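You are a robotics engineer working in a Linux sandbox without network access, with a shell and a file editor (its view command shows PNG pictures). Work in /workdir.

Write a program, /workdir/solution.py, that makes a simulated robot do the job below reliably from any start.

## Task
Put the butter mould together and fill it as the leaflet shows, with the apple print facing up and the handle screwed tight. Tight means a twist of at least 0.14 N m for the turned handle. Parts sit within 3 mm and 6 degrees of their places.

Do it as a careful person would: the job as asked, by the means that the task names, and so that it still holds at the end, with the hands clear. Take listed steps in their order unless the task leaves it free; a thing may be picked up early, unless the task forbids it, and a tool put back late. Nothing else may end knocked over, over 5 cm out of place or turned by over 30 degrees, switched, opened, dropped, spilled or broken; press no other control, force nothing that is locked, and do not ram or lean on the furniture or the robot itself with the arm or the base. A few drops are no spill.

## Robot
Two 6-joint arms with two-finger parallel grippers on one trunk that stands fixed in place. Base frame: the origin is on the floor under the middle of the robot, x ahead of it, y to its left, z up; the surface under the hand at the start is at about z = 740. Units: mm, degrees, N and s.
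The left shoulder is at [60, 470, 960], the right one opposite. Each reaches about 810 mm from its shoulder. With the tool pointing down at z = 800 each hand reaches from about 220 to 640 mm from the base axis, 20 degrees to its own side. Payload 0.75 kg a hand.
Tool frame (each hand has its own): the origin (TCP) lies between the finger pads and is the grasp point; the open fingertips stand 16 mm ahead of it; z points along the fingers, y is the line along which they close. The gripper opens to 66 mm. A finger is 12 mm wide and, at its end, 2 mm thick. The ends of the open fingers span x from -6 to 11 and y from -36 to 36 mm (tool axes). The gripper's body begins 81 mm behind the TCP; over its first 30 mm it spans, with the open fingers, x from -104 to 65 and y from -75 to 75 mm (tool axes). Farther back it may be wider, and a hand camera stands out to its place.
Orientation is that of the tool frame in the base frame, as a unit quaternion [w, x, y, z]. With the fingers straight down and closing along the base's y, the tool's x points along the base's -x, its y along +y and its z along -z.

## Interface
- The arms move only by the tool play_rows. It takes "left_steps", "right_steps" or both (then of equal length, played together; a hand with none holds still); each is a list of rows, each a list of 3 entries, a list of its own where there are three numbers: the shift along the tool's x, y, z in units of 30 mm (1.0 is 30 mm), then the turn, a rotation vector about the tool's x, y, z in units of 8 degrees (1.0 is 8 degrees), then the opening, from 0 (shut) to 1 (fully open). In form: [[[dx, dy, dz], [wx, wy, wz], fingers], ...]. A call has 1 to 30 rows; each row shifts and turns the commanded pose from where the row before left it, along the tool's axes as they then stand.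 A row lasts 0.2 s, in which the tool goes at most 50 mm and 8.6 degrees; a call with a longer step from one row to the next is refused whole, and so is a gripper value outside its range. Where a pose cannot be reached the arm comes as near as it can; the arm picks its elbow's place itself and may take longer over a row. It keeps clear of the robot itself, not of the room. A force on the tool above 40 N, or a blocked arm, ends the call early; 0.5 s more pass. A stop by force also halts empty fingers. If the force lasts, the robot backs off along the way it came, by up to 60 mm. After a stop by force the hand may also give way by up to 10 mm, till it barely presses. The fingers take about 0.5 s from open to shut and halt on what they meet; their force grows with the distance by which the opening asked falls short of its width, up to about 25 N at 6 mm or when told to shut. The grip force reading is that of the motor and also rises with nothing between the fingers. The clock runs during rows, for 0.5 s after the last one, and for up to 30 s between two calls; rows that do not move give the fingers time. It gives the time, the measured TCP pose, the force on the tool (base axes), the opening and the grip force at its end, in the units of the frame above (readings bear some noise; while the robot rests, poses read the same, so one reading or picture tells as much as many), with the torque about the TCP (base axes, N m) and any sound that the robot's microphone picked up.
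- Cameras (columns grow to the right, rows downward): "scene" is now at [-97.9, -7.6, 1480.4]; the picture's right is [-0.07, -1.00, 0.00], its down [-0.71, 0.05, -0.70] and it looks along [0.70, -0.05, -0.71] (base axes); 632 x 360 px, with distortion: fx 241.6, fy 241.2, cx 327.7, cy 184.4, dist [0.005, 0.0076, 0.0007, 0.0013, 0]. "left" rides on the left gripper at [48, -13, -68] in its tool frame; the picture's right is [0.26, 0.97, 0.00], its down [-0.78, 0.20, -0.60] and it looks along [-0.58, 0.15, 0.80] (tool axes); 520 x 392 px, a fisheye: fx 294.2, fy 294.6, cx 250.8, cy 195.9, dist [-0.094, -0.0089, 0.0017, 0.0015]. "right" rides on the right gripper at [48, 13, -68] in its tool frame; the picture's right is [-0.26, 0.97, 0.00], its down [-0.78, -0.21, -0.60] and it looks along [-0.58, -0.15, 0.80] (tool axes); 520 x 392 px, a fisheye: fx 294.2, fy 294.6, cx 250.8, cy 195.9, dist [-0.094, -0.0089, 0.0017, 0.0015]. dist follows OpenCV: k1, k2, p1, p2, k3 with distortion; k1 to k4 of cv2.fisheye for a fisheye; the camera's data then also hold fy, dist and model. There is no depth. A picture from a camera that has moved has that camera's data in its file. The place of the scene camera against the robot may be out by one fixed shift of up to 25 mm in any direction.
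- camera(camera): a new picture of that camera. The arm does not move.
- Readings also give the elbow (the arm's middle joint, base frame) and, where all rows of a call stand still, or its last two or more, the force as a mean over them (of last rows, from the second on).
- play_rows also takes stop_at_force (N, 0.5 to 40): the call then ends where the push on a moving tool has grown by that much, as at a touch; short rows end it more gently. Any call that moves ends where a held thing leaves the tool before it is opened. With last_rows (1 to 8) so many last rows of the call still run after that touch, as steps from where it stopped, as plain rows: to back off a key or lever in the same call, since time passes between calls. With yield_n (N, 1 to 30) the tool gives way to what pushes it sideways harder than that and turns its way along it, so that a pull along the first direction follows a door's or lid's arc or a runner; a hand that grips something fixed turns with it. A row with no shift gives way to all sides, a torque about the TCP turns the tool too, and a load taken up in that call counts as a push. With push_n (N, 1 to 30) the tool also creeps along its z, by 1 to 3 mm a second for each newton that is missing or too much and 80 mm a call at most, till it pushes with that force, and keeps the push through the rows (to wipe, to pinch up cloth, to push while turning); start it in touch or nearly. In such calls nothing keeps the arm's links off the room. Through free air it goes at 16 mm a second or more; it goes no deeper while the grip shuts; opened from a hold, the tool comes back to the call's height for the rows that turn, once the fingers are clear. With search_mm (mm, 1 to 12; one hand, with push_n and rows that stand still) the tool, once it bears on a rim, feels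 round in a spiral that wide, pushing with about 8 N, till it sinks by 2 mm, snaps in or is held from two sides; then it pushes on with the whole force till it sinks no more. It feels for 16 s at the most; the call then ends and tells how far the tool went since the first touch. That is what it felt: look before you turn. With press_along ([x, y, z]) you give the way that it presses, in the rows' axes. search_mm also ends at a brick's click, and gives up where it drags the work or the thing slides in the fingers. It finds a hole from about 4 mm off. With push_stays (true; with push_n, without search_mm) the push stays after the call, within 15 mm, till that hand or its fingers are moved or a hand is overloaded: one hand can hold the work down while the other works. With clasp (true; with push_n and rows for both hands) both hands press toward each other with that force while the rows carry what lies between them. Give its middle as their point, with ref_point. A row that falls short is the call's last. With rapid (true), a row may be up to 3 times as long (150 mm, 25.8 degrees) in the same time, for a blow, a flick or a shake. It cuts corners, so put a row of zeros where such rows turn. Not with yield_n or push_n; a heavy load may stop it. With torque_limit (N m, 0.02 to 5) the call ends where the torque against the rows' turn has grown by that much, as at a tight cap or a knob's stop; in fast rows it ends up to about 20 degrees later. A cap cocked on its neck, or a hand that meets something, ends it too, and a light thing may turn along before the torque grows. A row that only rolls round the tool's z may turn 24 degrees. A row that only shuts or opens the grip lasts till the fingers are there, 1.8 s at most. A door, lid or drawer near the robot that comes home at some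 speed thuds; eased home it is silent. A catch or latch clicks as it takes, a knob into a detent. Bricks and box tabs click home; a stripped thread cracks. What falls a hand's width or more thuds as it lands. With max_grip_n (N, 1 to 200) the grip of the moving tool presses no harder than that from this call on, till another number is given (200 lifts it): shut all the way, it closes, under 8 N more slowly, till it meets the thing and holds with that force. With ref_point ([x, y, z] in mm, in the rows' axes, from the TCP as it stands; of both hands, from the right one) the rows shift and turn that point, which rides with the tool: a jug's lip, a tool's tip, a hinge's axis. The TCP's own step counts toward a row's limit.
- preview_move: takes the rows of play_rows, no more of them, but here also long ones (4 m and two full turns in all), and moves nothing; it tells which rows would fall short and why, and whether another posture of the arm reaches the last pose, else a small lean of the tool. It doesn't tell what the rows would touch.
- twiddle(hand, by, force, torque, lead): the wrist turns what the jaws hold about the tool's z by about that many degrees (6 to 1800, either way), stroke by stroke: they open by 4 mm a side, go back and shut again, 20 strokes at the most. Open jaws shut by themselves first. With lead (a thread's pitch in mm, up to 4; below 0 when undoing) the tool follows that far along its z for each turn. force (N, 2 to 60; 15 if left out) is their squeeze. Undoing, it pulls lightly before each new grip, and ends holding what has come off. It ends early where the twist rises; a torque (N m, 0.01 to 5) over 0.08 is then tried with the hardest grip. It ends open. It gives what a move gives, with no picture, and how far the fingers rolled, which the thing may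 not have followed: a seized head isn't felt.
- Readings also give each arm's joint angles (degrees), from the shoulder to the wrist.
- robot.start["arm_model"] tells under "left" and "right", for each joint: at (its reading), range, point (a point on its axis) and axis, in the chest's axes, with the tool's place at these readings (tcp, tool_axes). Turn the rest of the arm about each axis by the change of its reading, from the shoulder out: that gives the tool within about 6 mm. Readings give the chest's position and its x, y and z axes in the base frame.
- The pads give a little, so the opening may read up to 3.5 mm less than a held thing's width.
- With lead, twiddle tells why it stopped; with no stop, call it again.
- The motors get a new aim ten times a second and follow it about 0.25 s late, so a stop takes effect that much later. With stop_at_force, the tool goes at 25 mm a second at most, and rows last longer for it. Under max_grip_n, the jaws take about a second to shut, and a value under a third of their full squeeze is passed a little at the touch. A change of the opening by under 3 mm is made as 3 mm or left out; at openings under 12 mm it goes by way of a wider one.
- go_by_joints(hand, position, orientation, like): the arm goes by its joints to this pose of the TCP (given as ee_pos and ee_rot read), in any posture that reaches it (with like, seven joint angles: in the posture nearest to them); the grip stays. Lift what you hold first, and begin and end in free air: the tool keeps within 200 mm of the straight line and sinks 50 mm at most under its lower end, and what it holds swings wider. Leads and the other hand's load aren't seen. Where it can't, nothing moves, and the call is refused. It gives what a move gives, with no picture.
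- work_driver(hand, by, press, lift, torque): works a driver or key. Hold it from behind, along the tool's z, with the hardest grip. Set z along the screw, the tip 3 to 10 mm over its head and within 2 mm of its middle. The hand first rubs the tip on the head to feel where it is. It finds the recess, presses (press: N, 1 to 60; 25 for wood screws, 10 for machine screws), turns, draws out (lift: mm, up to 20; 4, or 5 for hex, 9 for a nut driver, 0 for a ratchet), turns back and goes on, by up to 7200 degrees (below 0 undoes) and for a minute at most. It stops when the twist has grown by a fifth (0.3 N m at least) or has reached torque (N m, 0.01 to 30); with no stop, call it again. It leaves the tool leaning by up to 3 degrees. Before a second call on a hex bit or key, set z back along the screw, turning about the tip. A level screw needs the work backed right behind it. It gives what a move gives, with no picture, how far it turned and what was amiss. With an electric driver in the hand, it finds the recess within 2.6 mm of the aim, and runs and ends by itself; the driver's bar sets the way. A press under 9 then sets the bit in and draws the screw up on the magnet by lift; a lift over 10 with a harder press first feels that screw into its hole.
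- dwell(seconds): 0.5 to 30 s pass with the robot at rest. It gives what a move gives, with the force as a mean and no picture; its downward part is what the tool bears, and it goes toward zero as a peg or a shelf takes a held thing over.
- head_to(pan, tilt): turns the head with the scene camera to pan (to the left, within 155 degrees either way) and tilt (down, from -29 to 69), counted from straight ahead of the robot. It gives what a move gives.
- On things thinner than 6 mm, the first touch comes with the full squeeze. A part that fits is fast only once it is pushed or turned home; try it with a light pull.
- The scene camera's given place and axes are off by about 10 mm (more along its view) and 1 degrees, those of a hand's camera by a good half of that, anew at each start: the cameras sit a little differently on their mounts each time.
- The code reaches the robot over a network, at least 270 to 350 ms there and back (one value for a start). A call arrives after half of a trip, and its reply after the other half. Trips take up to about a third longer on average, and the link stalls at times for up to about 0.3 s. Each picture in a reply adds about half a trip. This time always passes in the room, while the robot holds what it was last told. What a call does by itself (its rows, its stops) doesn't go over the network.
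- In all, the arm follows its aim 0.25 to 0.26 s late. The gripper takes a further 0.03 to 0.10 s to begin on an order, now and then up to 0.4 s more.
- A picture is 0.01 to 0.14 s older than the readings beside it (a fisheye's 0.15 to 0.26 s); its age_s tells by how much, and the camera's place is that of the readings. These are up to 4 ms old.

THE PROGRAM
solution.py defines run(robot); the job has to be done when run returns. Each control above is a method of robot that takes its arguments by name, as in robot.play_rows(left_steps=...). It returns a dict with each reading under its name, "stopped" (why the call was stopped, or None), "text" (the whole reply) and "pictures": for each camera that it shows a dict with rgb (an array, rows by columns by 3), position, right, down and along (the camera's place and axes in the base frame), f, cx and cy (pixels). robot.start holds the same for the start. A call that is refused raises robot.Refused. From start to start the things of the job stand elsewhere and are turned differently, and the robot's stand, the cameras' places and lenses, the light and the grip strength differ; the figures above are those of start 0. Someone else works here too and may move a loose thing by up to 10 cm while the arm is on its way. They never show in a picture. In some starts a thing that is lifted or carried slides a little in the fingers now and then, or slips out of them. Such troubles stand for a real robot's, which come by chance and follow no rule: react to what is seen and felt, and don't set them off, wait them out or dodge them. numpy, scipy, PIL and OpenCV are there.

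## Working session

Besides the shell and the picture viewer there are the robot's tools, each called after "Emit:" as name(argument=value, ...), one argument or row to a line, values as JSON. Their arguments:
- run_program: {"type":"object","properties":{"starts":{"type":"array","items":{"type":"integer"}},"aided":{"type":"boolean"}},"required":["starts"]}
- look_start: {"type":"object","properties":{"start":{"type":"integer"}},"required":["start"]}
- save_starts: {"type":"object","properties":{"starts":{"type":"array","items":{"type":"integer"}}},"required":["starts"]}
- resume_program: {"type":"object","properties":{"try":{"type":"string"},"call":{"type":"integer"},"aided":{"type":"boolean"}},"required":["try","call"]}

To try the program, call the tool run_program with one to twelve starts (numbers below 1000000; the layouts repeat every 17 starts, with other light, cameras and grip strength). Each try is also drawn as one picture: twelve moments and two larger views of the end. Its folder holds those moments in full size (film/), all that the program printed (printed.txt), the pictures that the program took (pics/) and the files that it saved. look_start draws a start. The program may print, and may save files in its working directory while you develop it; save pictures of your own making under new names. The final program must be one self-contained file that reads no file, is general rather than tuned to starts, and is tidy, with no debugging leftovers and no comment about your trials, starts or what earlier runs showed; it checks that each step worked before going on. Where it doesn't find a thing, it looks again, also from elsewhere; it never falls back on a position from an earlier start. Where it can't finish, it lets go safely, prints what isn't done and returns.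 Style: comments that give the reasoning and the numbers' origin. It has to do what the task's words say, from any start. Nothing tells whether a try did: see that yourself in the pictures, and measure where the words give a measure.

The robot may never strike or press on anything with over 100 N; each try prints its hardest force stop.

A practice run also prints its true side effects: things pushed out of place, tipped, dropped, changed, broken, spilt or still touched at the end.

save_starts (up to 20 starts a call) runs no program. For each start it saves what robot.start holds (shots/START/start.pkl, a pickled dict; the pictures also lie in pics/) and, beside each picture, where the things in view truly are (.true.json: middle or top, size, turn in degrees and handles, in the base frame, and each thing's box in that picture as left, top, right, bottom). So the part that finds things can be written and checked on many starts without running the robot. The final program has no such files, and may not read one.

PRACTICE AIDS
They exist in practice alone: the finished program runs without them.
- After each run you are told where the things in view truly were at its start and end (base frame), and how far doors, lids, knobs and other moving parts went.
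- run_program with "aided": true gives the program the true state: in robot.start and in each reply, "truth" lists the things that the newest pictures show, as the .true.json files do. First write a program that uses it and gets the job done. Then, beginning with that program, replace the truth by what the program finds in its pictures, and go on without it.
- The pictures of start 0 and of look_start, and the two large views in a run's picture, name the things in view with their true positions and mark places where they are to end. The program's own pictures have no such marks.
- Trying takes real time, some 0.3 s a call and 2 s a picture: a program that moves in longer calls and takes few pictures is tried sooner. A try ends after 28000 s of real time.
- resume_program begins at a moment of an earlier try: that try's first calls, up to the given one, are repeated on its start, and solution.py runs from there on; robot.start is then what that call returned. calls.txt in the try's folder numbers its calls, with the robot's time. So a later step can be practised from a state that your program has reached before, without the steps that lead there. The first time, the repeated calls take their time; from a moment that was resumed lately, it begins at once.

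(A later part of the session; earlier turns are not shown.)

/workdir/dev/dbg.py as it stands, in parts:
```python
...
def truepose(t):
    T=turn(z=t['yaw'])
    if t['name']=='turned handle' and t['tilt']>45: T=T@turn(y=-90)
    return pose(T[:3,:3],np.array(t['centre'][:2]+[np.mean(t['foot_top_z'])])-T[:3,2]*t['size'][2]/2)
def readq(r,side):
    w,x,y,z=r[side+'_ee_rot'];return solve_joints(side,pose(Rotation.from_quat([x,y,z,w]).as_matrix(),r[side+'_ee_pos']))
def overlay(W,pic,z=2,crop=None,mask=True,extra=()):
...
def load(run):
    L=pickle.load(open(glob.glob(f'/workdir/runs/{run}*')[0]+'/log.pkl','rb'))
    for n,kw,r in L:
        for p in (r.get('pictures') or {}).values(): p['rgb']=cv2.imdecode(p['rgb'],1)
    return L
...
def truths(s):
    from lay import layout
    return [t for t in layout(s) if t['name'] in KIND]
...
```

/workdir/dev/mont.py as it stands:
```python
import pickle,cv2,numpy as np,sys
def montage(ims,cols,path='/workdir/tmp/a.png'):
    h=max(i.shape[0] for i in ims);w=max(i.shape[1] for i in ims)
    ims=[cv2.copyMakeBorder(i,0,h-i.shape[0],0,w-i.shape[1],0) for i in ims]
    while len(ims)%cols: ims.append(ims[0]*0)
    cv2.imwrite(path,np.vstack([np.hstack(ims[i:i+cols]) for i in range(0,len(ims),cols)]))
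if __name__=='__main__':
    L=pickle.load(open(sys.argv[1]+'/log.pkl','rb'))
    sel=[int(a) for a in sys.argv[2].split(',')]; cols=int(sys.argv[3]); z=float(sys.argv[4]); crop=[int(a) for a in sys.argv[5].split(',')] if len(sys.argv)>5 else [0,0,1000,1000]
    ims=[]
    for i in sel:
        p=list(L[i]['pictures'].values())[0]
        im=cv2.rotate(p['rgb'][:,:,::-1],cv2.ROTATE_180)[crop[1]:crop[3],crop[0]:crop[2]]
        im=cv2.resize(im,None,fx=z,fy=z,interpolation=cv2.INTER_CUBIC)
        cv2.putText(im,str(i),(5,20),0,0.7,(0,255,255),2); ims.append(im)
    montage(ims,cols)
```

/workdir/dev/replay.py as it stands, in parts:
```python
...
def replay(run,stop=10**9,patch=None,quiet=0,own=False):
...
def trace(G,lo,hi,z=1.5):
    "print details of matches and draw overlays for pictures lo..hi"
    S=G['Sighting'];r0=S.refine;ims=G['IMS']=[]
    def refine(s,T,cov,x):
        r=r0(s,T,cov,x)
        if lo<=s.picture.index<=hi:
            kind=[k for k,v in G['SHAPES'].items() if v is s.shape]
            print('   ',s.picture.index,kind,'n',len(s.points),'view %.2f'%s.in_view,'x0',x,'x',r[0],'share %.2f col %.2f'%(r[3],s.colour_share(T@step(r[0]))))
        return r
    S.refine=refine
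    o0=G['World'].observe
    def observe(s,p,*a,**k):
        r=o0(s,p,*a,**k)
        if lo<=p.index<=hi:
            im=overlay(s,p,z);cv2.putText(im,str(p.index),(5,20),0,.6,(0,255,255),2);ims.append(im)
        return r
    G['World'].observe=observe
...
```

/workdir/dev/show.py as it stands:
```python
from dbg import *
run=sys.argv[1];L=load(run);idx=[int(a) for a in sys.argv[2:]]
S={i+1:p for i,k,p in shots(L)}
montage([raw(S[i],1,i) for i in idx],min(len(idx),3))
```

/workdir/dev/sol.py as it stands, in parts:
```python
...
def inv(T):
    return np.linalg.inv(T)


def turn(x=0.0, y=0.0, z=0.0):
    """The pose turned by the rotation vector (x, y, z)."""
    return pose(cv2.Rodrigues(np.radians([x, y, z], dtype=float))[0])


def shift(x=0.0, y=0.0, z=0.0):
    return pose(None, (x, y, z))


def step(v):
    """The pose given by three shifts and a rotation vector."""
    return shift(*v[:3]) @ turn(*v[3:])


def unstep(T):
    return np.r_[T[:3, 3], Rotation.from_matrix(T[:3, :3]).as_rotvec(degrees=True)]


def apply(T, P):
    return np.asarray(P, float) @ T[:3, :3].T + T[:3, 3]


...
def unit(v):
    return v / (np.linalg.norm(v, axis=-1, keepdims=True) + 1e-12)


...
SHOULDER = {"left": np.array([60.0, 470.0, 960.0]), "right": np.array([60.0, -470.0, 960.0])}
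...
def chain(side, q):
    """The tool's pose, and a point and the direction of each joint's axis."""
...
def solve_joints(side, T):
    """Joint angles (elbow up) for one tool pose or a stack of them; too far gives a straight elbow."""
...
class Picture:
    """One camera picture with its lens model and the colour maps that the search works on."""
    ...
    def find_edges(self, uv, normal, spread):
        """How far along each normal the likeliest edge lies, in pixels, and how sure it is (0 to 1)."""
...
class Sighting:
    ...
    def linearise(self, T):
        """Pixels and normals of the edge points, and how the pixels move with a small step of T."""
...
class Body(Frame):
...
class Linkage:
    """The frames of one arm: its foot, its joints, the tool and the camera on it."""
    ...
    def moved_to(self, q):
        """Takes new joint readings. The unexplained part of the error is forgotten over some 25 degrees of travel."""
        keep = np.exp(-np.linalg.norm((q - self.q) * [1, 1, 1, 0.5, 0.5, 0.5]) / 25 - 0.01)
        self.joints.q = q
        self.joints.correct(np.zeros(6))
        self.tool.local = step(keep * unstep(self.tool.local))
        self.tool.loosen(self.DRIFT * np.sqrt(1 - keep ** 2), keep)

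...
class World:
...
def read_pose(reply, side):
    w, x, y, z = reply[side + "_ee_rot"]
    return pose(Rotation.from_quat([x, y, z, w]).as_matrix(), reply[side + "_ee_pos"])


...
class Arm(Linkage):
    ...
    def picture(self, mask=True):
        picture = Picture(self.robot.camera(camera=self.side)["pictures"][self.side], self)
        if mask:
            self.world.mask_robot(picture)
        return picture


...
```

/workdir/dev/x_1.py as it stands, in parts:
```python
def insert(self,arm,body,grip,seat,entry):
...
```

```bash
cd /workdir && cat > dev/cal2.py <<'E'
from dbg import *
from scipy.optimize import least_squares
def levers(side,q):
    T,P,Ax=chain(side,q);g=np.array([0,0,-1.])
    def tau(p,js): return np.array([np.cross(p-P[j],g)@Ax[j]*(j in js) for j in range(6)])/300
    return tau(P[2],[1]),tau(P[3],[1,2]),tau(apply(T,(0,0,-110)),[1,2,3,4,5]),tau(apply(T,(50,0,-110)),[5])
def prep(D):
    for d in D:
        a,b,c,e=levers(d['side'],d['q']);d['tau']=0.8*a+0.9*b+1.2*c;d['tau'][5]=e[5]
        cov=np.linalg.inv(d['I']);d['x']=cov@d['g'];d['Wh']=np.linalg.cholesky(np.linalg.inv(cov+np.diag([.2,.2,.2,.05,.05,.05])**2)).T
        d['sig']=np.sqrt(np.diag(cov))
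    return [d for d in D if d['sig'][:3].max()<2.5]
def fit(D,terms):
    side=D[0]['side'];names=['off','cam']+terms;size=dict(off=6,cam=6,foot=6,k=6,way=6,sg=6,scale=6,link=3,tq=6,chest=1)
    prior=dict(off=[1,1.5,1.5,3,3,3],cam=[5,5,5,.5,.5,.5],foot=[2,2,2,.2,.2,.2],k=[3]*6,way=[1]*6,sg=[1]*6,scale=[1]*6,link=[3]*3,tq=[1]*6,chest=[2])
    def unpack(x):
        o={};i=0
        for n in names: o[n]=x[i:i+size[n]];i+=size[n]
        return o
    def res(x,raw=False):
        o=unpack(x);R=[]
        for d in D:
            q=d['q']+o['off']+o.get('k',0)*d['tau']+o.get('way',0)*np.tanh(d['way']*3)+o.get('sg',0)*np.tanh(d['tau']*20)+o.get('scale',0)*(d['q']-[0,30,80,0,70,0])/100
            T,P,Ax=chain(side,q)
            if 'tq' in o:
                tq=np.array([(np.cross(T[:3,3]-P[j],d['force'])/1000+d['torque'])@Ax[j] for j in range(6)]);T,P,Ax=chain(side,q+o['tq']*tq)
            if 'link' in o: T=shift(*(o['link'][0]*unit(P[2]-P[0])+o['link'][1]*unit(P[3]-P[2])+o['link'][2]*Ax[5]))@T
            if 'foot' in o: T=shift(*SHOULDER[side])@step(o['foot'])@shift(*-SHOULDER[side])@T
            e=unstep(inv(d['C'])@T@step(Linkage.MOUNT[side])@step(o['cam']))-d['x'];R.append(e if raw else d['Wh']@e)
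        return np.array(R) if raw else np.r_[np.ravel(R),np.concatenate([o[n]/prior[n] for n in names])]
    r=least_squares(res,np.zeros(sum(size[n] for n in names)),loss='soft_l1',f_scale=2,max_nfev=12)
    return unpack(r.x),res(r.x,True),r.cost
if __name__=='__main__':
  np.set_printoptions(precision=2,linewidth=220)
  for f in sorted(glob.glob('/workdir/tmp/cal_022*.pkl')):
    for side in('left','right'):
        D=prep([d for d in pickle.load(open(f,'rb')) if d['side']==side]);print(f[-16:],side,len(D))
        for terms in [a.split('+') if a!='-' else [] for a in sys.argv[1:]]:
            o,R,c=fit(D,terms);print('   ',terms,round(c),'rms',np.sqrt((R**2).mean(0)),*[f'{k}{o[k]}' for k in terms])
E
python dev/cal2.py - k way sg foot
```

```text
_022_start11.pkl left 43
    [] 317 rms [1.36 1.1  0.91 0.32 0.25 0.2 ]
    ['k'] 335 rms [1.36 1.37 0.96 0.35 0.26 0.25] k[ 0.   -0.07  0.02 -1.17 -1.27  0.02]
    ['way'] 325 rms [1.43 1.08 0.99 0.31 0.26 0.21] way[0.02 0.02 0.05 0.05 0.02 0.03]
    ['sg'] 309 rms [1.33 1.11 0.88 0.31 0.25 0.21] sg[-0.    0.1  -0.09 -0.12 -0.09  0.06]
    ['foot'] 191 rms [0.96 1.07 0.67 0.32 0.21 0.16] foot[ 0.66 -2.95 -0.77  0.32  0.32 -0.09]
_022_start11.pkl right 33
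    [] 1399 rms [4.97 3.2  3.38 0.43 0.36 0.36]
    ['k'] 1184 rms [4.45 2.53 3.72 0.46 0.37 0.3 ] k[ 0.    0.45 -0.23  2.15 -0.52 11.43]
    ['way'] 1274 rms [4.73 3.32 2.98 0.4  0.39 0.39] way[0.24 0.1  0.18 0.18 0.11 0.33]
    ['sg'] 1244 rms [4.81 3.01 3.36 0.43 0.44 0.28] sg[-0.   -0.64  0.78  0.49 -0.15  0.8 ]
    ['foot'] 256 rms [2.28 1.61 0.82 0.35 0.29 0.23] foot[-16.37  -2.98  -0.84   0.08   0.17  -0.03]
_022_start14.pkl left 41
    [] 851 rms [2.32 2.3  2.18 0.31 0.28 0.45]
    ['k'] 736 rms [2.35 2.05 2.13 0.37 0.28 0.44] k[ 0.    0.17 -0.16  1.92  0.25  5.32]
    ['way'] 830 rms [2.32 2.28 2.14 0.32 0.29 0.45] way[-0.   -0.02 -0.06  0.08  0.01  0.12]
    ['sg'] 801 rms [2.35 2.28 2.13 0.33 0.28 0.4 ] sg[ 0.   -0.18  0.26  0.19 -0.11  0.64]
    ['foot'] 283 rms [1.32 1.76 0.86 0.25 0.2  0.39] foot[-8.57 -2.16  0.17  0.2   0.23 -0.02]
_022_start14.pkl right 38
    [] 493 rms [1.98 1.71 1.48 0.22 0.25 0.27]
    ['k'] 409 rms [1.68 1.54 1.37 0.23 0.22 0.22] k[-0.   -0.1  -0.18 -1.08 -0.38  1.07]
    ['way'] 461 rms [1.96 1.55 1.47 0.23 0.25 0.25] way[-0.02  0.05  0.16  0.01  0.02 -0.07]
    ['sg'] 479 rms [2.03 1.72 1.49 0.21 0.29 0.25] sg[ 0.    0.2  -0.27 -0.11 -0.04  0.54]
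    ['foot'] 142 rms [1.08 1.23 0.6  0.24 0.19 0.19] foot[ 6.77 -1.18  0.32 -0.21  0.26  0.01]
l_022_start2.pkl left 43
    [] 585 rms [2.   1.57 1.59 0.32 0.26 0.19]
    ['k'] 464 rms [1.91 1.49 1.49 0.32 0.23 0.19] k[-0.   -0.19 -0.06 -1.51 -0.74 -0.84]
    ['way'] 556 rms [1.94 1.53 1.54 0.33 0.27 0.19] way[-0.   -0.01  0.04  0.13 -0.01 -0.04]
    ['sg'] 578 rms [2.   1.57 1.61 0.32 0.26 0.18] sg[-0.    0.23 -0.34 -0.11 -0.06  0.22]
    ['foot'] 176 rms [1.19 1.18 0.95 0.26 0.23 0.14] foot[6.3  1.41 1.59 0.03 0.37 0.  ]
l_022_start2.pkl right 38
    [] 274 rms [2.12 0.85 0.99 0.26 0.3  0.21]
    ['k'] 269 rms [2.11 0.85 1.01 0.26 0.3  0.22] k[ 0.   -0.02 -0.1   0.05 -0.33 -0.12]
    ['way'] 251 rms [2.1  0.82 1.   0.25 0.3  0.21] way[0.02 0.02 0.07 0.1  0.07 0.03]
    ['sg'] 273 rms [2.12 0.86 0.99 0.25 0.3  0.21] sg[-0.    0.03 -0.09  0.02 -0.02 -0.15]
    ['foot'] 204 rms [2.22 1.06 0.92 0.2  0.32 0.22] foot[ 1.02 -1.63  0.04 -0.05  0.47 -0.01]
```

```bash
cd /workdir && python - <<'E'
s=open('dev/cal2.py').read()
s=s.replace("chest=1)","chest=1,ft=3,comp=2,l5=2,rot=3)").replace("chest=[2])","chest=[2],ft=[20]*3,comp=[2,2],l5=[20,20],rot=[1,1,1])")
s=s.replace("            if 'foot' in o:","""            if 'comp' in o: T=shift(*-sum(o['comp'][j-3]*np.radians(o['off'][j])*np.cross(Ax[j],T[:3,3]-P[j]) for j in(3,4)))@T
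            if 'l5' in o: T=shift(*o['l5'][0]*np.cross(Ax[4],Ax[5])+o['l5'][1]*Ax[4])@T
            if 'ft' in o: T=shift(*o['ft'])@T
            if 'rot' in o: T=shift(*SHOULDER[side])@turn(*o['rot'])@shift(*-SHOULDER[side])@T
            if 'foot' in o:""")
s=s.replace("for k in terms])","for k in terms+['off']])").replace("max_nfev=12","max_nfev=15,x_scale='jac'")
open('dev/cal2.py','w').write(s)
E
python dev/cal2.py ft comp l5 ft+rot ft+k ft+link| cut -c1-200
```

```text
_022_start11.pkl left 43
    ['ft'] 236 rms [1.04 1.1  0.64 0.32 0.24 0.19] ft[-0.13 -2.29  2.49] off[-0.96  0.28 -0.16  3.33  0.08 -2.75]
    ['comp'] 1856 rms [3.19 3.07 1.47 1.2  0.9  0.97] comp[-1.81 -0.2 ] off[-1.29  0.29 -0.22  1.52  0.02 -1.3 ]
    ['l5'] 298 rms [1.27 1.09 0.91 0.31 0.24 0.19] l5[-1.   -0.76] off[-1.13  0.1  -0.11  3.36  0.2  -2.89]
    ['ft', 'rot'] 166 rms [0.93 1.07 0.6  0.32 0.2  0.16] ft[ 0.48 -3.01  1.93] rot[ 0.34  0.35 -0.47] off[-0.47 -0.29 -0.02  3.26  0.12 -2.73]
    ['ft', 'k'] 228 rms [1.07 1.14 0.62 0.33 0.24 0.2 ] ft[-0.56 -2.18  3.8 ] k[-0.   -0.06  0.01  0.26  0.04  0.03] off[-0.96  0.68 -0.31  3.33  0.06 -2.76]
    ['ft', 'link'] 206 rms [1.04 1.1  0.65 0.32 0.24 0.2 ] ft[-1.3  -2.02  1.49] link[1.09 1.09 1.69] off[-0.95  0.22 -0.11  3.33  0.14 -2.75]
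_022_start11.pkl right 33
    ['ft'] 260 rms [2.38 1.75 0.85 0.37 0.31 0.25] ft[-17.16  -2.85  -1.27] off[-0.91  0.1  -0.23  2.66 -4.4   0.39]
    ['comp'] 1718 rms [5.7  3.75 5.31 0.52 0.68 0.32] comp[-1.11  0.88] off[-1.31  0.08 -1.32  2.31 -2.82  0.2 ]
    ['l5'] 1121 rms [3.84 2.75 3.33 0.39 0.38 0.24] l5[11.7   1.17] off[-0.52 -0.28  0.5   2.73 -4.66  0.56]
    ['ft', 'rot'] 242 rms [2.29 1.61 0.81 0.35 0.29 0.23] ft[-16.49  -3.12  -0.79] rot[ 0.08  0.17 -0.44] off[-0.44 -0.01 -0.14  2.57 -4.42  0.42]
    ['ft', 'k'] 242 rms [2.3  1.7  0.83 0.35 0.3  0.24] ft[-16.58  -2.62  -2.75] k[ 0.    0.03  0.01  0.11 -1.35 -0.13] off[-0.9  -0.19 -0.16  2.66 -4.34  0.4 ]
    ['ft', 'link'] 255 rms [2.38 1.78 0.85 0.37 0.31 0.25] ft[-16.57  -2.63  -1.33] link[-0.06 -0.93 -0.89] off[-0.91  0.14 -0.28  2.66 -4.42  0.37]
_022_start14.pkl left 41
    ['ft'] 287 rms [1.35 1.77 0.92 0.25 0.21 0.4 ] ft[-8.78 -1.87  0.21] off[-0.64  0.18 -0.39  2.51 -1.85  2.59]
    ['comp'] 873 rms [2.33 2.15 2.18 0.32 0.28 0.43] comp[0.33 0.43] off[-1.01 -0.1  -0.08  2.53 -1.6   1.5 ]
    ['l5'] 663 rms [2.07 1.84 1.78 0.28 0.28 0.41] l5[ 4.38 -2.97] off[-1.01 -0.02  0.3   2.54 -2.32  2.3 ]
    ['ft', 'rot'] 276 rms [1.32 1.76 0.85 0.25 0.2  0.39] ft[-8.56 -2.26  0.14] rot[ 0.22  0.26 -0.31] off[-0.31 -0.18 -0.36  2.48 -1.8   2.6 ]
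    ['ft', 'k'] 263 rms [1.36 1.8  0.86 0.25 0.19 0.38] ft[-9.56 -1.49  2.45] k[ 0.   -0.08 -0.01  0.84  0.32  4.68] off[-0.64  0.75 -0.63  2.5  -1.83  2.58]
    ['ft', 'link'] 278 rms [1.41 1.75 0.9  0.25 0.21 0.4 ] ft[-9.66 -1.49  0.57] link[0.32 0.91 1.07] off[-0.64  0.23 -0.45  2.52 -1.79  2.58]
_022_start14.pkl right 38
    ['ft'] 148 rms [1.11 1.17 0.67 0.21 0.2  0.2 ] ft[ 6.07 -1.64 -0.41] off[ 0.17  0.13 -0.28 -0.52  2.46  1.27]
    ['comp'] 401 rms [1.52 1.63 1.37 0.2  0.21 0.24] comp[-0.32  0.38] off[-0.2   0.19 -0.46 -0.55  2.62  1.03]
    ['l5'] 398 rms [1.51 1.64 1.36 0.2  0.21 0.24] l5[-3.39 -0.74] off[-0.18  0.22 -0.49 -0.55  2.62  1.04]
    ['ft', 'rot'] 135 rms [1.06 1.22 0.58 0.24 0.19 0.19] ft[ 6.54 -1.11 -0.13] rot[-0.21  0.24  0.07] off[ 0.07 -0.22 -0.19 -0.49  2.49  1.26]
    ['ft', 'k'] 124 rms [1.   1.17 0.62 0.23 0.18 0.19] ft[ 5.62 -1.85  1.06] k[-0.   -0.05 -0.14  0.25 -0.05 -3.18] off[ 0.15  0.56 -0.27 -0.49  2.5   1.24]
    ['ft', 'link'] 106 rms [1.04 1.07 0.65 0.21 0.19 0.19] ft[ 5.01 -2.23 -1.13] link[1.32 1.3  0.86] off[ 0.16  0.04 -0.2  -0.51  2.52  1.26]
l_022_start2.pkl left 43
    ['ft'] 225 rms [1.23 1.32 0.89 0.28 0.24 0.14] ft[5.88 1.47 0.97] off[ 0.02  0.08 -0.13 -0.24  2.04  0.56]
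    ['comp'] 495 rms [1.84 1.63 1.55 0.29 0.26 0.16] comp[1.53 0.38] off[ 0.36  0.24 -0.57 -0.27  2.34  0.83]
    ['l5'] 498 rms [1.84 1.65 1.53 0.29 0.26 0.16] l5[-3.21  1.16] off[ 0.36  0.22 -0.54 -0.25  2.33  0.83]
    ['ft', 'rot'] 170 rms [1.19 1.18 0.95 0.26 0.23 0.14] ft[6.35 1.4  1.74] rot[0.04 0.4  0.  ] off[ 0.   -0.24 -0.11 -0.17  2.07  0.55]
    ['ft', 'k'] 189 rms [1.24 1.24 0.88 0.27 0.22 0.15] ft[5.01 1.77 3.66] k[-0.   -0.12  0.01  0.37 -0.12 -1.78] off[ 0.03  0.95 -0.42 -0.24  1.98  0.56]
    ['ft', 'link'] 183 rms [1.26 1.33 0.88 0.28 0.23 0.14] ft[4.73 2.04 1.26] link[0.8  1.62 0.67] off[ 0.02  0.   -0.03 -0.23  2.06  0.54]
l_022_start2.pkl right 38
    ['ft'] 252 rms [2.14 0.97 0.9  0.25 0.31 0.22] ft[ 0.06 -1.73 -0.46] off[-0.22  0.16 -0.42  0.56  0.75 -2.25]
    ['comp'] 262 rms [2.13 0.83 1.01 0.26 0.3  0.22] comp[0.18 0.33] off[-0.33  0.01 -0.19  0.56  0.78 -2.35]
    ['l5'] 263 rms [2.1  0.82 1.01 0.27 0.3  0.21] l5[-0.92  0.02] off[-0.35  0.   -0.18  0.53  0.78 -2.35]
    ['ft', 'rot'] 202 rms [2.22 1.06 0.92 0.2  0.32 0.23] ft[ 1.09 -1.63  0.1 ] rot[-0.06  0.49 -0.1 ] off[-0.1  -0.34 -0.3   0.51  0.79 -2.29]
    ['ft', 'k'] 231 rms [2.09 1.08 0.94 0.26 0.29 0.23] ft[-0.39 -2.08 -0.33] k[-0.   -0.04 -0.17 -0.32 -0.55  0.05] off[-0.19  0.52 -0.32  0.56  0.81 -2.24]
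    ['ft', 'link'] 189 rms [2.07 0.86 0.87 0.26 0.29 0.22] ft[-2.49 -2.4  -0.69] link[1.67 2.12 1.23] off[-0.26  0.05 -0.34  0.55  0.84 -2.27]
```

```bash
cd /workdir && python - <<'E'
import sys;sys.path.insert(0,'dev')
from cal2 import *
np.set_printoptions(precision=1,linewidth=220)
for f,side in(('11','right'),('2','right'),('14','left')):
    D=prep([d for d in pickle.load(open(f'tmp/cal_022_start{f}.pkl','rb')) if d['side']==side])
    o,R,c=fit(D,['ft','rot']);print(f,side,o['cam'],'median',np.median(np.abs(R),0))
    for d,r in zip(D,R):
        if np.linalg.norm(r[:3])>3: print(d['i'],d['n'],d['q'].round(),r,d['sig'][:3],np.linalg.norm(d['Wh']@r).round(1))
E
```

```text
11 right [ 2.   3.4 -0.8  0.8  0.  -0. ] median [0.8 0.8 0.5 0.2 0.2 0.1]
41 3 [ 8. 25. 72. -2. 88. -1.] [-4.6 -2.8 -0.4 -0.6  0.5  0.3] [1.7 1.4 0.8] 4.7
43 3 [ 39.  17.  85.  -3.  83. 109.] [-3.4 -5.3  1.4 -0.6  0.6  0.8] [1.8 1.6 0.8] 3.7
151 3 [  5.  36.  76.   9.  66. -57.] [-0.1 -3.8  1.1 -0.8 -0.1 -0. ] [0.6 0.8 0.6] 4.5
161 2 [ 21.  30.  93. -53.  52.  94.] [ 1.7  2.6  1.2  1.  -0.3 -0.3] [2.4 2.1 1.4] 2.4
206 3 [ 16.  59.  34.  34.  80. -74.] [10.1 -0.8  2.2 -0.5  0.8 -0.5] [0.4 0.6 0.9] 34.4
2 right [-0.3 -4.9  1.7 -0.1  0.2  0.1] median [0.8 0.5 0.5 0.1 0.2 0.1]
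25 3 [ 18. -12. 119.   0.  73.  19.] [-6.5  2.6  1.9  0.2  0.8 -0.2] [1.8 2.2 1.5] 5.2
33 3 [ 18. -13. 120.   0.  73.  20.] [-7.1  3.6  2.2  0.2  0.9 -0.2] [2.1 2.3 1.6] 5.4
45 3 [ 39.  16.  86.  -1.  78. 111.] [ 5.8  1.8 -2.3 -0.1 -0.7 -0.5] [1.2 1.3 1.1] 6.2
158 2 [  33.   21.   98.   23.   68. -114.] [-3.4 -1.  -1.9 -0.1  0.6 -0.1] [1.4 1.2 1.1] 2.8
14 left [-2.1 -4.3  1.8  0.   0.1  0.1] median [0.6 0.4 0.4 0.1 0.1 0.1]
46 5 [-15. -13. 121.  -4.  74. -20.] [ 1.1 -2.7  0.6 -0.5 -0.4 -0.1] [0.7 1.2 0.6] 4.0
56 4 [-5. 24. 74. -4. 85. -0.] [-0.6  1.3  2.7  0.4 -0.1 -0. ] [0.6 0.9 0.9] 4.1
65 2 [-51.  47.  66.  43.  46. -77.] [-3.9  9.5 -2.2  0.1  0.6  0.1] [0.8 1.5 0.6] 30.2
68 2 [-29.  -1. 128.  -8.  59. 143.] [-2.8 -0.6  1.7  0.1  0.3  1.3] [0.8 1.4 0.7] 7.0
144 2 [ -54.    7.  128.   33.   69. -139.] [ 5.7  2.1  0.3  0.6 -0.5 -2. ] [1.1 1.4 1.2] 19.0
```

```bash
cd /workdir && python - <<'E'
import sys;sys.path.insert(0,'dev')
from cal2 import *
np.set_printoptions(precision=1,linewidth=220)
ims=[]
for f,side,idx in(('11','right',[206]),('14','left',[65,144])):
    L=load(f'022_start{f}')
    D=prep([d for d in pickle.load(open(f'tmp/cal_022_start{f}.pkl','rb')) if d['side']==side]);o,R,c=fit(D,['ft'])
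    W=World();A={k:Linkage(W,k,readq(L[0][2],k)) for k in('left','right')}
    for t in truths(int(f)):
        if 'rack' not in t['name']: Body(W,KIND[t['name']],None,truepose(t),np.zeros(6))
    a=A[side];a.foot.local=shift(*o['ft']);a.joints.offset=o['off'];a.camera.local=a.camera.local@step(o['cam'])
    for i in idx:
        r=L[i-1][2];p=L[i][2]['pictures'][side];a.moved_to(readq(r,side))
        print(i,apply(inv(read_pose(r,side)),p['position']),r['stopped'],[k for k in r if k not in L[0][2]],r[side+'_force'],len(L[i-1][1][side+'_steps']))
        ims.append(overlay(W,Picture(p,a),1))
montage(ims,3)
E
```

```text
206 [ 47.5  13.1 -68.8] None ["right joints allow a turn about the tool's z of"] [16.2, 4.6, 1.3] 12
65 [ 48.1 -12.3 -68.2] None ["left joints allow a turn about the tool's z of"] [-3.2, 4.3, 0.0] 13
144 [ 47.9 -11.7 -67.8] None ["left joints allow a turn about the tool's z of"] [0.0, 0.5, -2.7] 12
```

View /workdir/tmp/a.png

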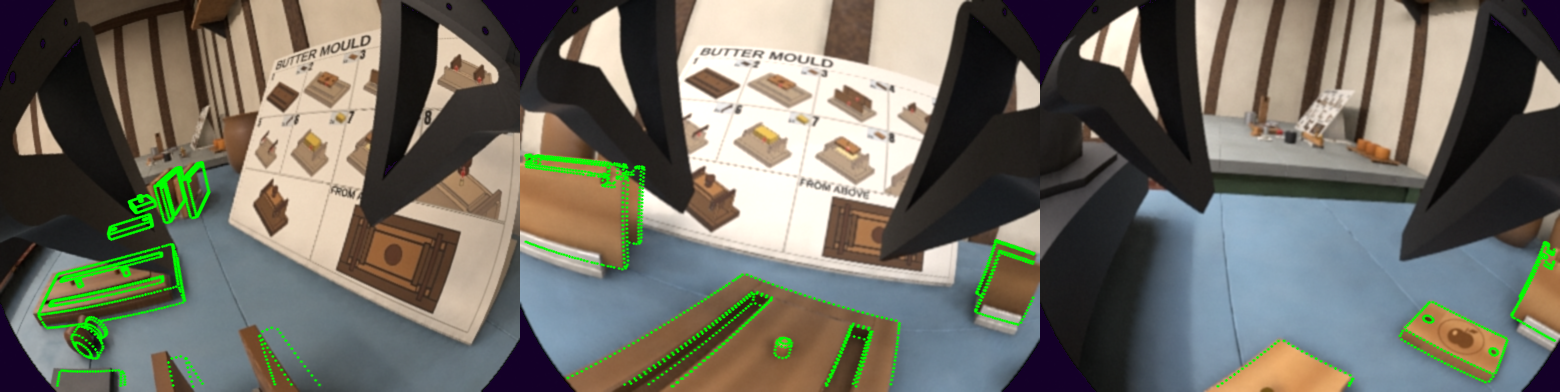

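```bash
cd /workdir && python - <<'E'
import sys;sys.path.insert(0,'dev')
from cal2 import *
np.set_printoptions(precision=1,linewidth=220)
for f in('11','14','2'):
  for side in('left','right'):
    D=prep([d for d in pickle.load(open(f'tmp/cal_022_start{f}.pkl','rb')) if d['side']==side])
    o,R,c=fit(D,['ft','rot'])
    for d,r in zip(D,R):
        if d['q'][2]<58:
            w=turn(z=-d['q'][0])[:3,:3]@d['C'][:3,:3]@r[:3];print(f,side,d['i'],d['n'],d['q'].round(),'rad,tan,z',w,'sig',d['sig'][:3].max().round(1),d['force'])
E
```

```text
11 left 15 3 [-58.  39.  56.   6.  82. -71.] rad,tan,z [-0.3 -0.3 -1.5] sig 0.7 [-7.0, 13.7, -1.9]
11 left 52 6 [-35.  37.  51.  -4.  91. -33.] rad,tan,z [-0.5 -0.  -0.5] sig 1.0 [-13.1, 9.1, -3.9]
11 left 68 4 [-10.  46.  50.  -9.  95. 158.] rad,tan,z [-0.4  0.1  0.1] sig 0.4 [-15.6, 1.9, -0.9]
11 left 92 2 [-48.  59.  34. -21.  67.  45.] rad,tan,z [ 0.3  1.4 -1. ] sig 1.4 [1.7, -2.6, -0.1]
11 left 94 4 [ -7.  45.  55. -17.  92. 130.] rad,tan,z [ 0.3 -0.1  0.2] sig 0.4 [19.6, -2.5, -2.0]
11 left 102 3 [-19.  44.  54.  19.  77. -77.] rad,tan,z [-1.  -1.5  0.4] sig 0.7 [3.0, -0.3, 0.4]
11 left 111 4 [ -52.   58.   33.   13.   94. -106.] rad,tan,z [-0.3  0.7  0.2] sig 0.5 [-10.0, 12.4, 0.3]
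11 left 127 3 [-18.  46.  52.  16.  78. -78.] rad,tan,z [-0.8 -1.   0.5] sig 0.7 [-2.0, 0.4, 2.4]
11 right 29 2 [ 68.  45.  53. -21.  77.  64.] rad,tan,z [-0.1 -1.2 -0.2] sig 0.7 [-6.2, -12.9, -0.6]
11 right 37 5 [36. 39. 49. -3. 97. 36.] rad,tan,z [1.4 0.5 0.8] sig 0.7 [-14.0, -10.1, -4.4]
11 right 154 4 [  8.  49.  57.  23.  56. -52.] rad,tan,z [ 0.1 -0.7  0.5] sig 0.5 [-1.7, 0.5, 0.1]
11 right 164 2 [ 36.  53.  46. -40.  71.  72.] rad,tan,z [-0.9 -0.1 -0.4] sig 1.7 [0.8, 0.2, -0.2]
11 right 175 3 [ 37.  55.  44. -34.  78.  79.] rad,tan,z [0.7 1.  0.2] sig 0.6 [-3.3, -1.9, -0.9]
11 right 206 3 [ 16.  59.  34.  34.  80. -74.] rad,tan,z [-7.3  7.4  0.4] sig 0.9 [16.2, 4.6, 1.3]
11 right 218 3 [  32.   55.   54.   43.   83. -105.] rad,tan,z [0.9 0.6 0.1] sig 0.6 [-12.1, -7.2, 1.0]
14 left 15 3 [-57.  42.  57.  16.  73. -67.] rad,tan,z [-0.8  0.7 -0.5] sig 0.7 [-8.5, 12.2, 0.0]
14 left 52 5 [-33.  37.  51.  -3.  93. -38.] rad,tan,z [-0.6 -1.9 -1.2] sig 0.7 [-16.0, 10.0, -6.0]
14 left 71 3 [-10.  56.  37. -29.  80.  68.] rad,tan,z [ 1.4 -1.9 -0.3] sig 0.5 [-10.4, 2.2, -2.8]
14 left 73 3 [-15.  47.  50. -13.  67.  27.] rad,tan,z [ 0.6 -0.8 -0.6] sig 0.6 [21.4, -5.4, -1.6]
14 left 96 3 [-17.  47.  46. -18.  84.  69.] rad,tan,z [ 1.4 -0.5  0.1] sig 0.5 [-19.8, 6.8, -2.4]
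14 right 37 6 [37. 39. 48.  0. 91. 36.] rad,tan,z [-1.  -0.9 -0.2] sig 1.0 [-11.1, -8.7, -2.9]
14 right 177 5 [   9.   57.   36.   15.  100. -136.] rad,tan,z [ 0.4  0.7 -0.2] sig 0.4 [0.4, -0.1, -2.3]
14 right 205 3 [ 54.  60.  39. -26.  53.  48.] rad,tan,z [-0.5 -0.3 -0. ] sig 0.4 [-10.5, -16.8, 1.8]
14 right 224 5 [  12.   45.   55.    5.   83. -137.] rad,tan,z [ 0.2  0.7 -0.6] sig 0.4 [12.0, 1.8, 0.1]
2 left 17 3 [-56.  47.  49.  18.  72. -63.] rad,tan,z [-0.8  0.5 -0.3] sig 0.6 [-5.3, 8.8, 1.1]
2 left 54 4 [-36.  38.  49.  -0.  91. -36.] rad,tan,z [ 0.6  0.1 -0.1] sig 0.8 [-13.9, 10.8, -4.8]
2 left 127 2 [-58.  51.  45.  -5.  94. 157.] rad,tan,z [0.3 1.2 0.2] sig 1.4 [-10.8, 16.5, -1.1]
2 left 141 5 [-14.  47.  51.  -5.  98. 167.] rad,tan,z [-0.3 -0.6  0.1] sig 0.3 [4.3, -1.6, -1.1]
2 right 29 3 [ 30.  50.  50.  27.  67. -67.] rad,tan,z [ 0.3 -0.9  0.1] sig 0.7 [-15.8, -8.3, -0.9]
2 right 39 3 [36. 38. 50. -1. 92. 38.] rad,tan,z [-0.8 -0.2 -1.3] sig 0.9 [-14.1, -9.9, -3.9]
2 right 145 4 [ 22.  53.  42.  27.  89. -97.] rad,tan,z [-0.1 -0.1 -1.3] sig 0.5 [-18.4, -7.5, -0.6]
2 right 148 4 [ 40.  50.  54. -33.  71.  86.] rad,tan,z [ 0.7 -0.1  0.1] sig 0.4 [6.8, 5.2, -3.3]
2 right 150 4 [ 30.  49.  48.   3.  81. -50.] rad,tan,z [-0.1 -0.8 -0.7] sig 0.4 [-0.3, -0.3, -4.6]
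2 right 153 2 [  7.  57.  40.   3.  81. -55.] rad,tan,z [-2.1  1.1  0.4] sig 0.9 [-2.0, 0.3, -0.3]
2 right 170 3 [ 21.  50.  57.   6.  44. -10.] rad,tan,z [-0.4 -0.1  0.5] sig 0.4 [3.6, 1.2, -1.0]
2 right 175 4 [ 36.  51.  44. -24.  73.  66.] rad,tan,z [-0.5 -0.3 -0.9] sig 0.5 [1.9, 1.9, -1.0]
2 right 182 5 [ 18.  48.  54.  38.  66. -77.] rad,tan,z [-0.3 -0.1 -0.9] sig 0.5 [-16.1, -4.8, 0.1]
2 right 208 4 [ 17.  54.  44.  16.  60. -37.] rad,tan,z [-1.1  0.3  0.3] sig 0.4 [13.4, 4.4, 1.0]
2 right 220 4 [  2.  51.  51.  19.  73. -77.] rad,tan,z [-2.   1.1  0.5] sig 0.6 [-18.6, -0.3, -0.1]
```

```bash
cd /workdir && python dev/replay.py 021_start14 148 155 1 own 2>&1 | grep -E "print|hold" | cut -c1-150; python dev/show.py 021_start14 148 151 155; python - <<'E'
import sys;sys.path.insert(0,'dev')
from dbg import *
L=load('021_start14')
for i in list(range(66,73))+list(range(87,92))+list(range(144,154)):
    n,kw,r=L[i]
    if n=='play_rows': print(i,r['clock'],r['left_ee_pos'],r['left_force'],r['left_gripper_width'],len(kw['left_steps']),(r['stopped'] or '')[:20])
E
```

```text
    148 ['print'] n 87 view 0.90 x0 [0. 0. 0. 0. 0. 0.] x [ 0.1  0.1 -0.1 -0.  -0.  -0. ] share 0.91 col 0.99
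    148 ['print'] n 87 view 0.90 x0 [ 0.1 -0.   0.  -0.7  0.5  0.1] x [ 0.1  0.1 -0.1 -0.  -0.  -0. ] share 0.91 col 0.99
    151 ['print'] n 88 view 0.90 x0 [0. 0. 0. 0. 0. 0.] x [ 0.5 -0.  -0.3  0.1 -1.2  0.1] share 0.27 col 0.98
    151 ['print'] n 89 view 0.91 x0 [-0.3  0.1 -0.6  0.3  2.6 -0.2] x [-0.3  0.  -0.9  0.1  3.4  0. ] share 0.58 col 1.00
    151 ['print'] n 81 view 0.91 x0 [-5.9  0.5  1.3  0.1 -1.1 -0.1] x [-5.7  1.   0.5  0.8 -0.4  0. ] share 0.80 col 1.00
[150] hold 4.0 [-6.5 -0.9 1.1 0.8 0.4 -0.0]
    155 ['print'] n 79 view 0.92 x0 [0. 0. 0. 0. 0. 0.] x [ 0.5 -0.2 -1.  -0.  -1.3  0.2] share 0.60 col 1.00
    155 ['print'] n 79 view 0.93 x0 [ 0.6 -0.2 -1.3 -0.2 -0.6 -0.2] x [ 1.1 -0.2 -1.3 -0.1 -0.9  0.1] share 0.60 col 1.00
    155 ['print'] n 75 view 0.88 x0 [-1.4  0.7 12.2  1.9  1.5  1.5] x [-1.4  0.9 12.1  1.2  2.3  1.7] share 0.63 col 0.99
    155 ['print'] n 75 view 0.86 x0 [-1.6  0.9 12.2  1.9  1.3  1.7] x [-1.4  0.9 12.1  1.2  2.3  1.8] share 0.63 col 0.99
[154] TROUBLE the print is not seen in the hand
66 169.3 [519.9, 45.1, 772.2] [3.1, -3.1, 1.2] 66.1 17 
67 170.9 [520.0, 45.0, 772.1] [-1.0, 2.3, 2.2] 57.7 3 
68 175.5 [514.6, 50.3, 778.5] [12.3, -13.7, -10.7] 57.7 19 
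69 178.0 [514.1, 49.3, 780.8] [-5.3, 5.3, -2.1] 57.7 18 stopped in row 9 (le
70 180.5 [507.1, 54.2, 780.8] [-1.1, 0.8, -1.7] 57.7 30 stopped in row 9 (le
71 187.4 [505.4, 53.3, 859.4] [11.1, -12.0, -6.9] 57.7 30 
72 188.6 [505.3, 53.3, 859.7] [11.7, -13.1, -7.3] 57.7 2 
87 230.3 [503.8, 47.5, 773.4] [-11.0, 10.7, 2.4] 57.7 3 
88 234.9 [498.9, 53.1, 779.5] [20.6, -17.8, -8.9] 57.7 19 
89 239.6 [500.2, 50.8, 786.5] [-4.5, 4.1, -2.8] 57.7 18 stopped in row 18 (l
90 246.4 [496.3, 51.4, 862.6] [9.7, -8.5, -7.0] 57.7 30 
91 247.7 [496.5, 51.2, 863.1] [-2.8, 2.2, -9.1] 57.7 2 
144 400.1 [455.0, 339.6, 757.8] [1.3, 0.0, 2.0] 55.7 3 
145 404.8 [452.6, 339.9, 782.1] [2.6, -1.1, -4.9] 55.7 19 
146 408.2 [454.3, 340.1, 786.8] [2.2, -0.3, -4.6] 55.7 13 
148 415.6 [395.0, 103.4, 811.3] [-9.6, 9.0, 1.3] 55.7 30 
149 419.2 [323.6, 17.3, 821.0] [-4.7, 8.6, -0.6] 55.7 13 
151 424.1 [320.6, 21.2, 805.7] [-7.3, 10.3, 0.6] 55.7 17 
152 427.5 [316.8, 22.2, 801.3] [-6.1, 9.2, 0.4] 55.7 13 
153 430.7 [316.4, 23.1, 798.5] [-2.6, 4.5, -0.7] 55.7 12 
```

View /workdir/tmp/a.png

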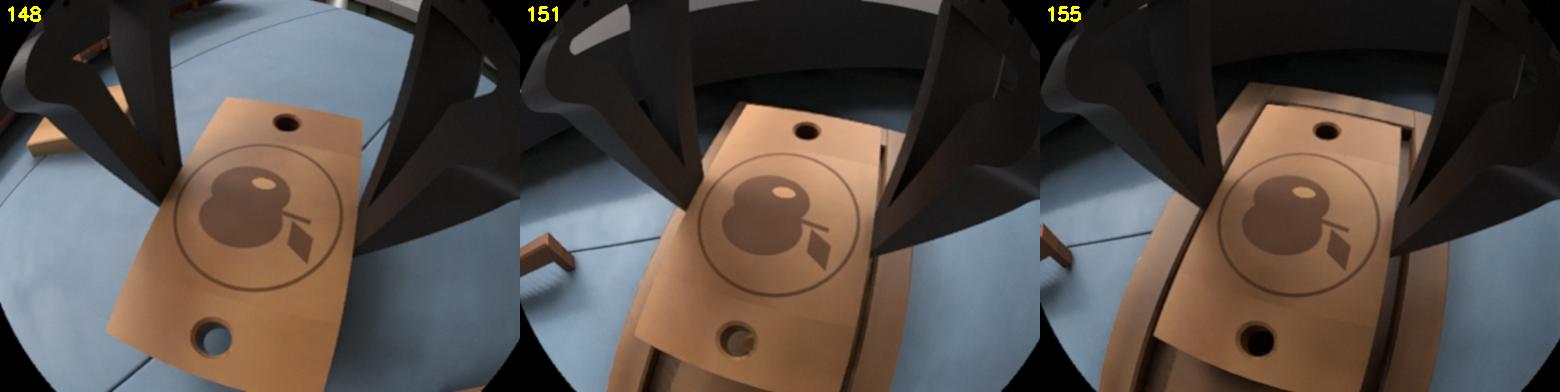

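```bash
cd /workdir && cat > dev/t5.py <<'E'
from replay import *
run,n=sys.argv[1],int(sys.argv[2]);ims=[]
def patch(G):
    r0=G['Sighting'].refine
    def refine(s,T,cov,x):
        r=r0(s,T,cov,x)
        if s.picture.index in(n,int(sys.argv[4])) and s.shape is G['SHAPES'][sys.argv[3]] and s.picture.index not in seen:
            seen.add(s.picture.index)
            uv,nm,J=s.linearise(T@step(r[0]));off,sure=s.picture.find_edges(uv,nm,1.0);z=2.5
            im=cv2.resize(np.clip(s.picture.rgb[:,:,::-1]*1.2,0,255).astype(np.uint8),None,fx=z,fy=z,interpolation=cv2.INTER_CUBIC)
            for u,o,w in zip(uv,off,sure): cv2.circle(im,tuple(np.round((u+.5)*z*16-8).astype(int)),24,(0,255,0) if w>.25 and abs(o)<1.1 else (0,0,255) if w>.25 else (255,0,0),-1,cv2.LINE_AA,4)
            ims.append(cv2.rotate(im,cv2.ROTATE_180)[150:,200:1050])
        return r
    G['Sighting'].refine=refine
seen=set()
replay(run,n+1,patch,10**9,own=True);montage(ims,2)
E
python dev/t5.py 021_start14 155 print 148
```

```text
(no output)
```

View /workdir/tmp/a.png

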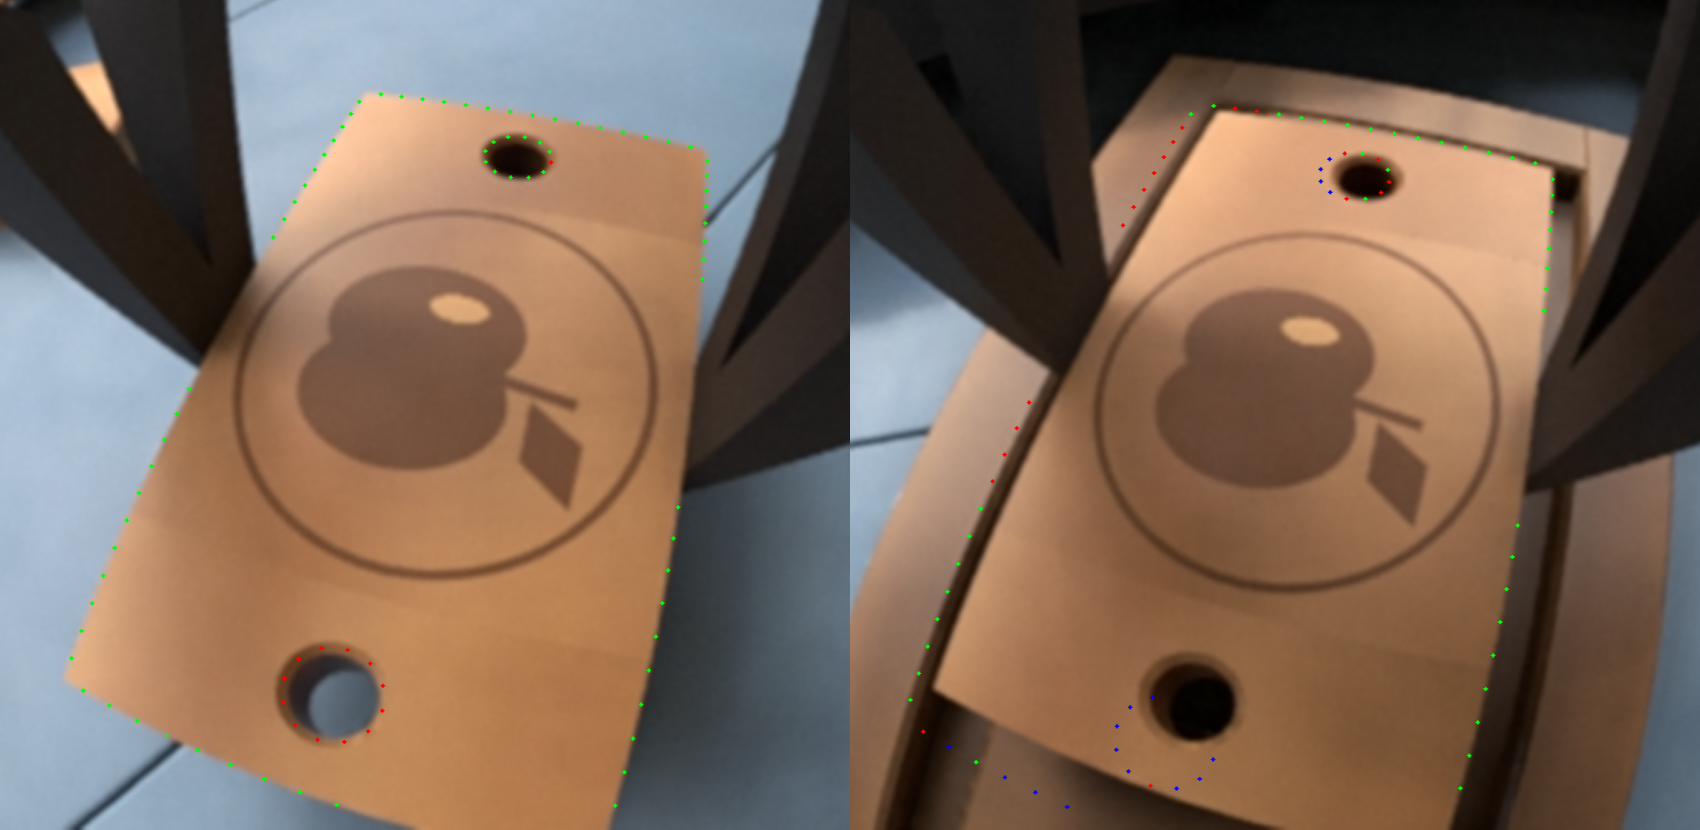

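```bash
cd /workdir && cat > dev/t6.py <<'E'
from dbg import *
np.set_printoptions(precision=3,linewidth=220)
def torques(side,q,r):
    T,P,Ax=chain(side,q);F=np.array(r[side+'_force']);M=np.array(r[side+'_wrist_torque'])
    return ((np.cross(T[:3,3]-P,F)/1000+M)*Ax).sum(1)
for run in('022_start11','022_start14','022_start2'):
    L=pickle.load(open(f'/workdir/runs/{run}/log.pkl','rb'))
    for side in('left','right'):
        C=read_pose(L[0][2],side);X=[];Y=[];Q=[]
        for n,kw,r in L[1:]:
            rows=kw.get(side+'_steps')
            if not rows: continue
            for d,w,o in rows: C=C@step(np.r_[np.array(d)*30,np.array(w)*8])
            if len(rows)==30: continue
            q=readq(r,side);X.append(torques(side,q,r));Y.append(solve_joints(side,C)-q);Q.append((q,C))
        X,Y=np.array(X),np.array(Y);k=[];res=[]
        for j in range(6):
            A=np.c_[X[:,j],np.ones(len(X))];c=np.linalg.lstsq(A,Y[:,j],rcond=None)[0];k.append(c);res.append(Y[:,j]-A@c)
        print(run,side,'k',np.array(k)[:,0],'c',np.array(k)[:,1],'sd',Y.std(0),'res',np.std(res,1))
E
python dev/t6.py
```

```text
022_start11 left k [-0.041 -0.081 -0.08  -0.4    0.005 -6.797] c [-0.09  -0.328 -0.325  0.886  0.356 -0.327] sd [0.293 0.728 0.563 0.742 0.375 0.795] res [0.292 0.726 0.526 0.739 0.375 0.71 ]
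022_start11 right k [-0.03   0.209 -0.113 -0.547  0.023 -0.671] c [ 0.207 -0.249 -0.06  -0.071 -0.107  0.068] sd [0.181 0.655 0.512 0.426 0.326 0.361] res [0.179 0.64  0.405 0.41  0.322 0.36 ]
022_start14 left k [ 0.026  0.111 -0.105  0.076 -0.022 -2.744] c [-0.269 -0.317 -0.17   0.897  0.367 -0.504] sd [0.238 0.633 0.468 0.337 0.372 0.467] res [0.237 0.628 0.366 0.337 0.37  0.451]
022_start14 right k [-0.014 -0.18  -0.085  0.349  0.033 -0.693] c [ 0.057 -0.278  0.143  0.048 -0.175  0.03 ] sd [0.164 0.587 0.4   0.532 0.294 0.485] res [0.164 0.577 0.346 0.529 0.289 0.484]
022_start2 left k [ 0.006 -0.059 -0.083 -0.151  0.022  1.345] c [-0.066 -0.509 -0.036  0.547  0.009 -0.121] sd [0.182 0.665 0.478 0.569 0.271 0.476] res [0.182 0.664 0.425 0.568 0.267 0.473]
022_start2 right k [ 0.    -0.109 -0.111 -0.391  0.048  2.791] c [-0.105 -0.418 -0.008 -0.191 -0.2   -0.141] sd [0.166 0.733 0.543 0.42  0.335 0.39 ] res [0.166 0.727 0.447 0.412 0.32  0.374]
```

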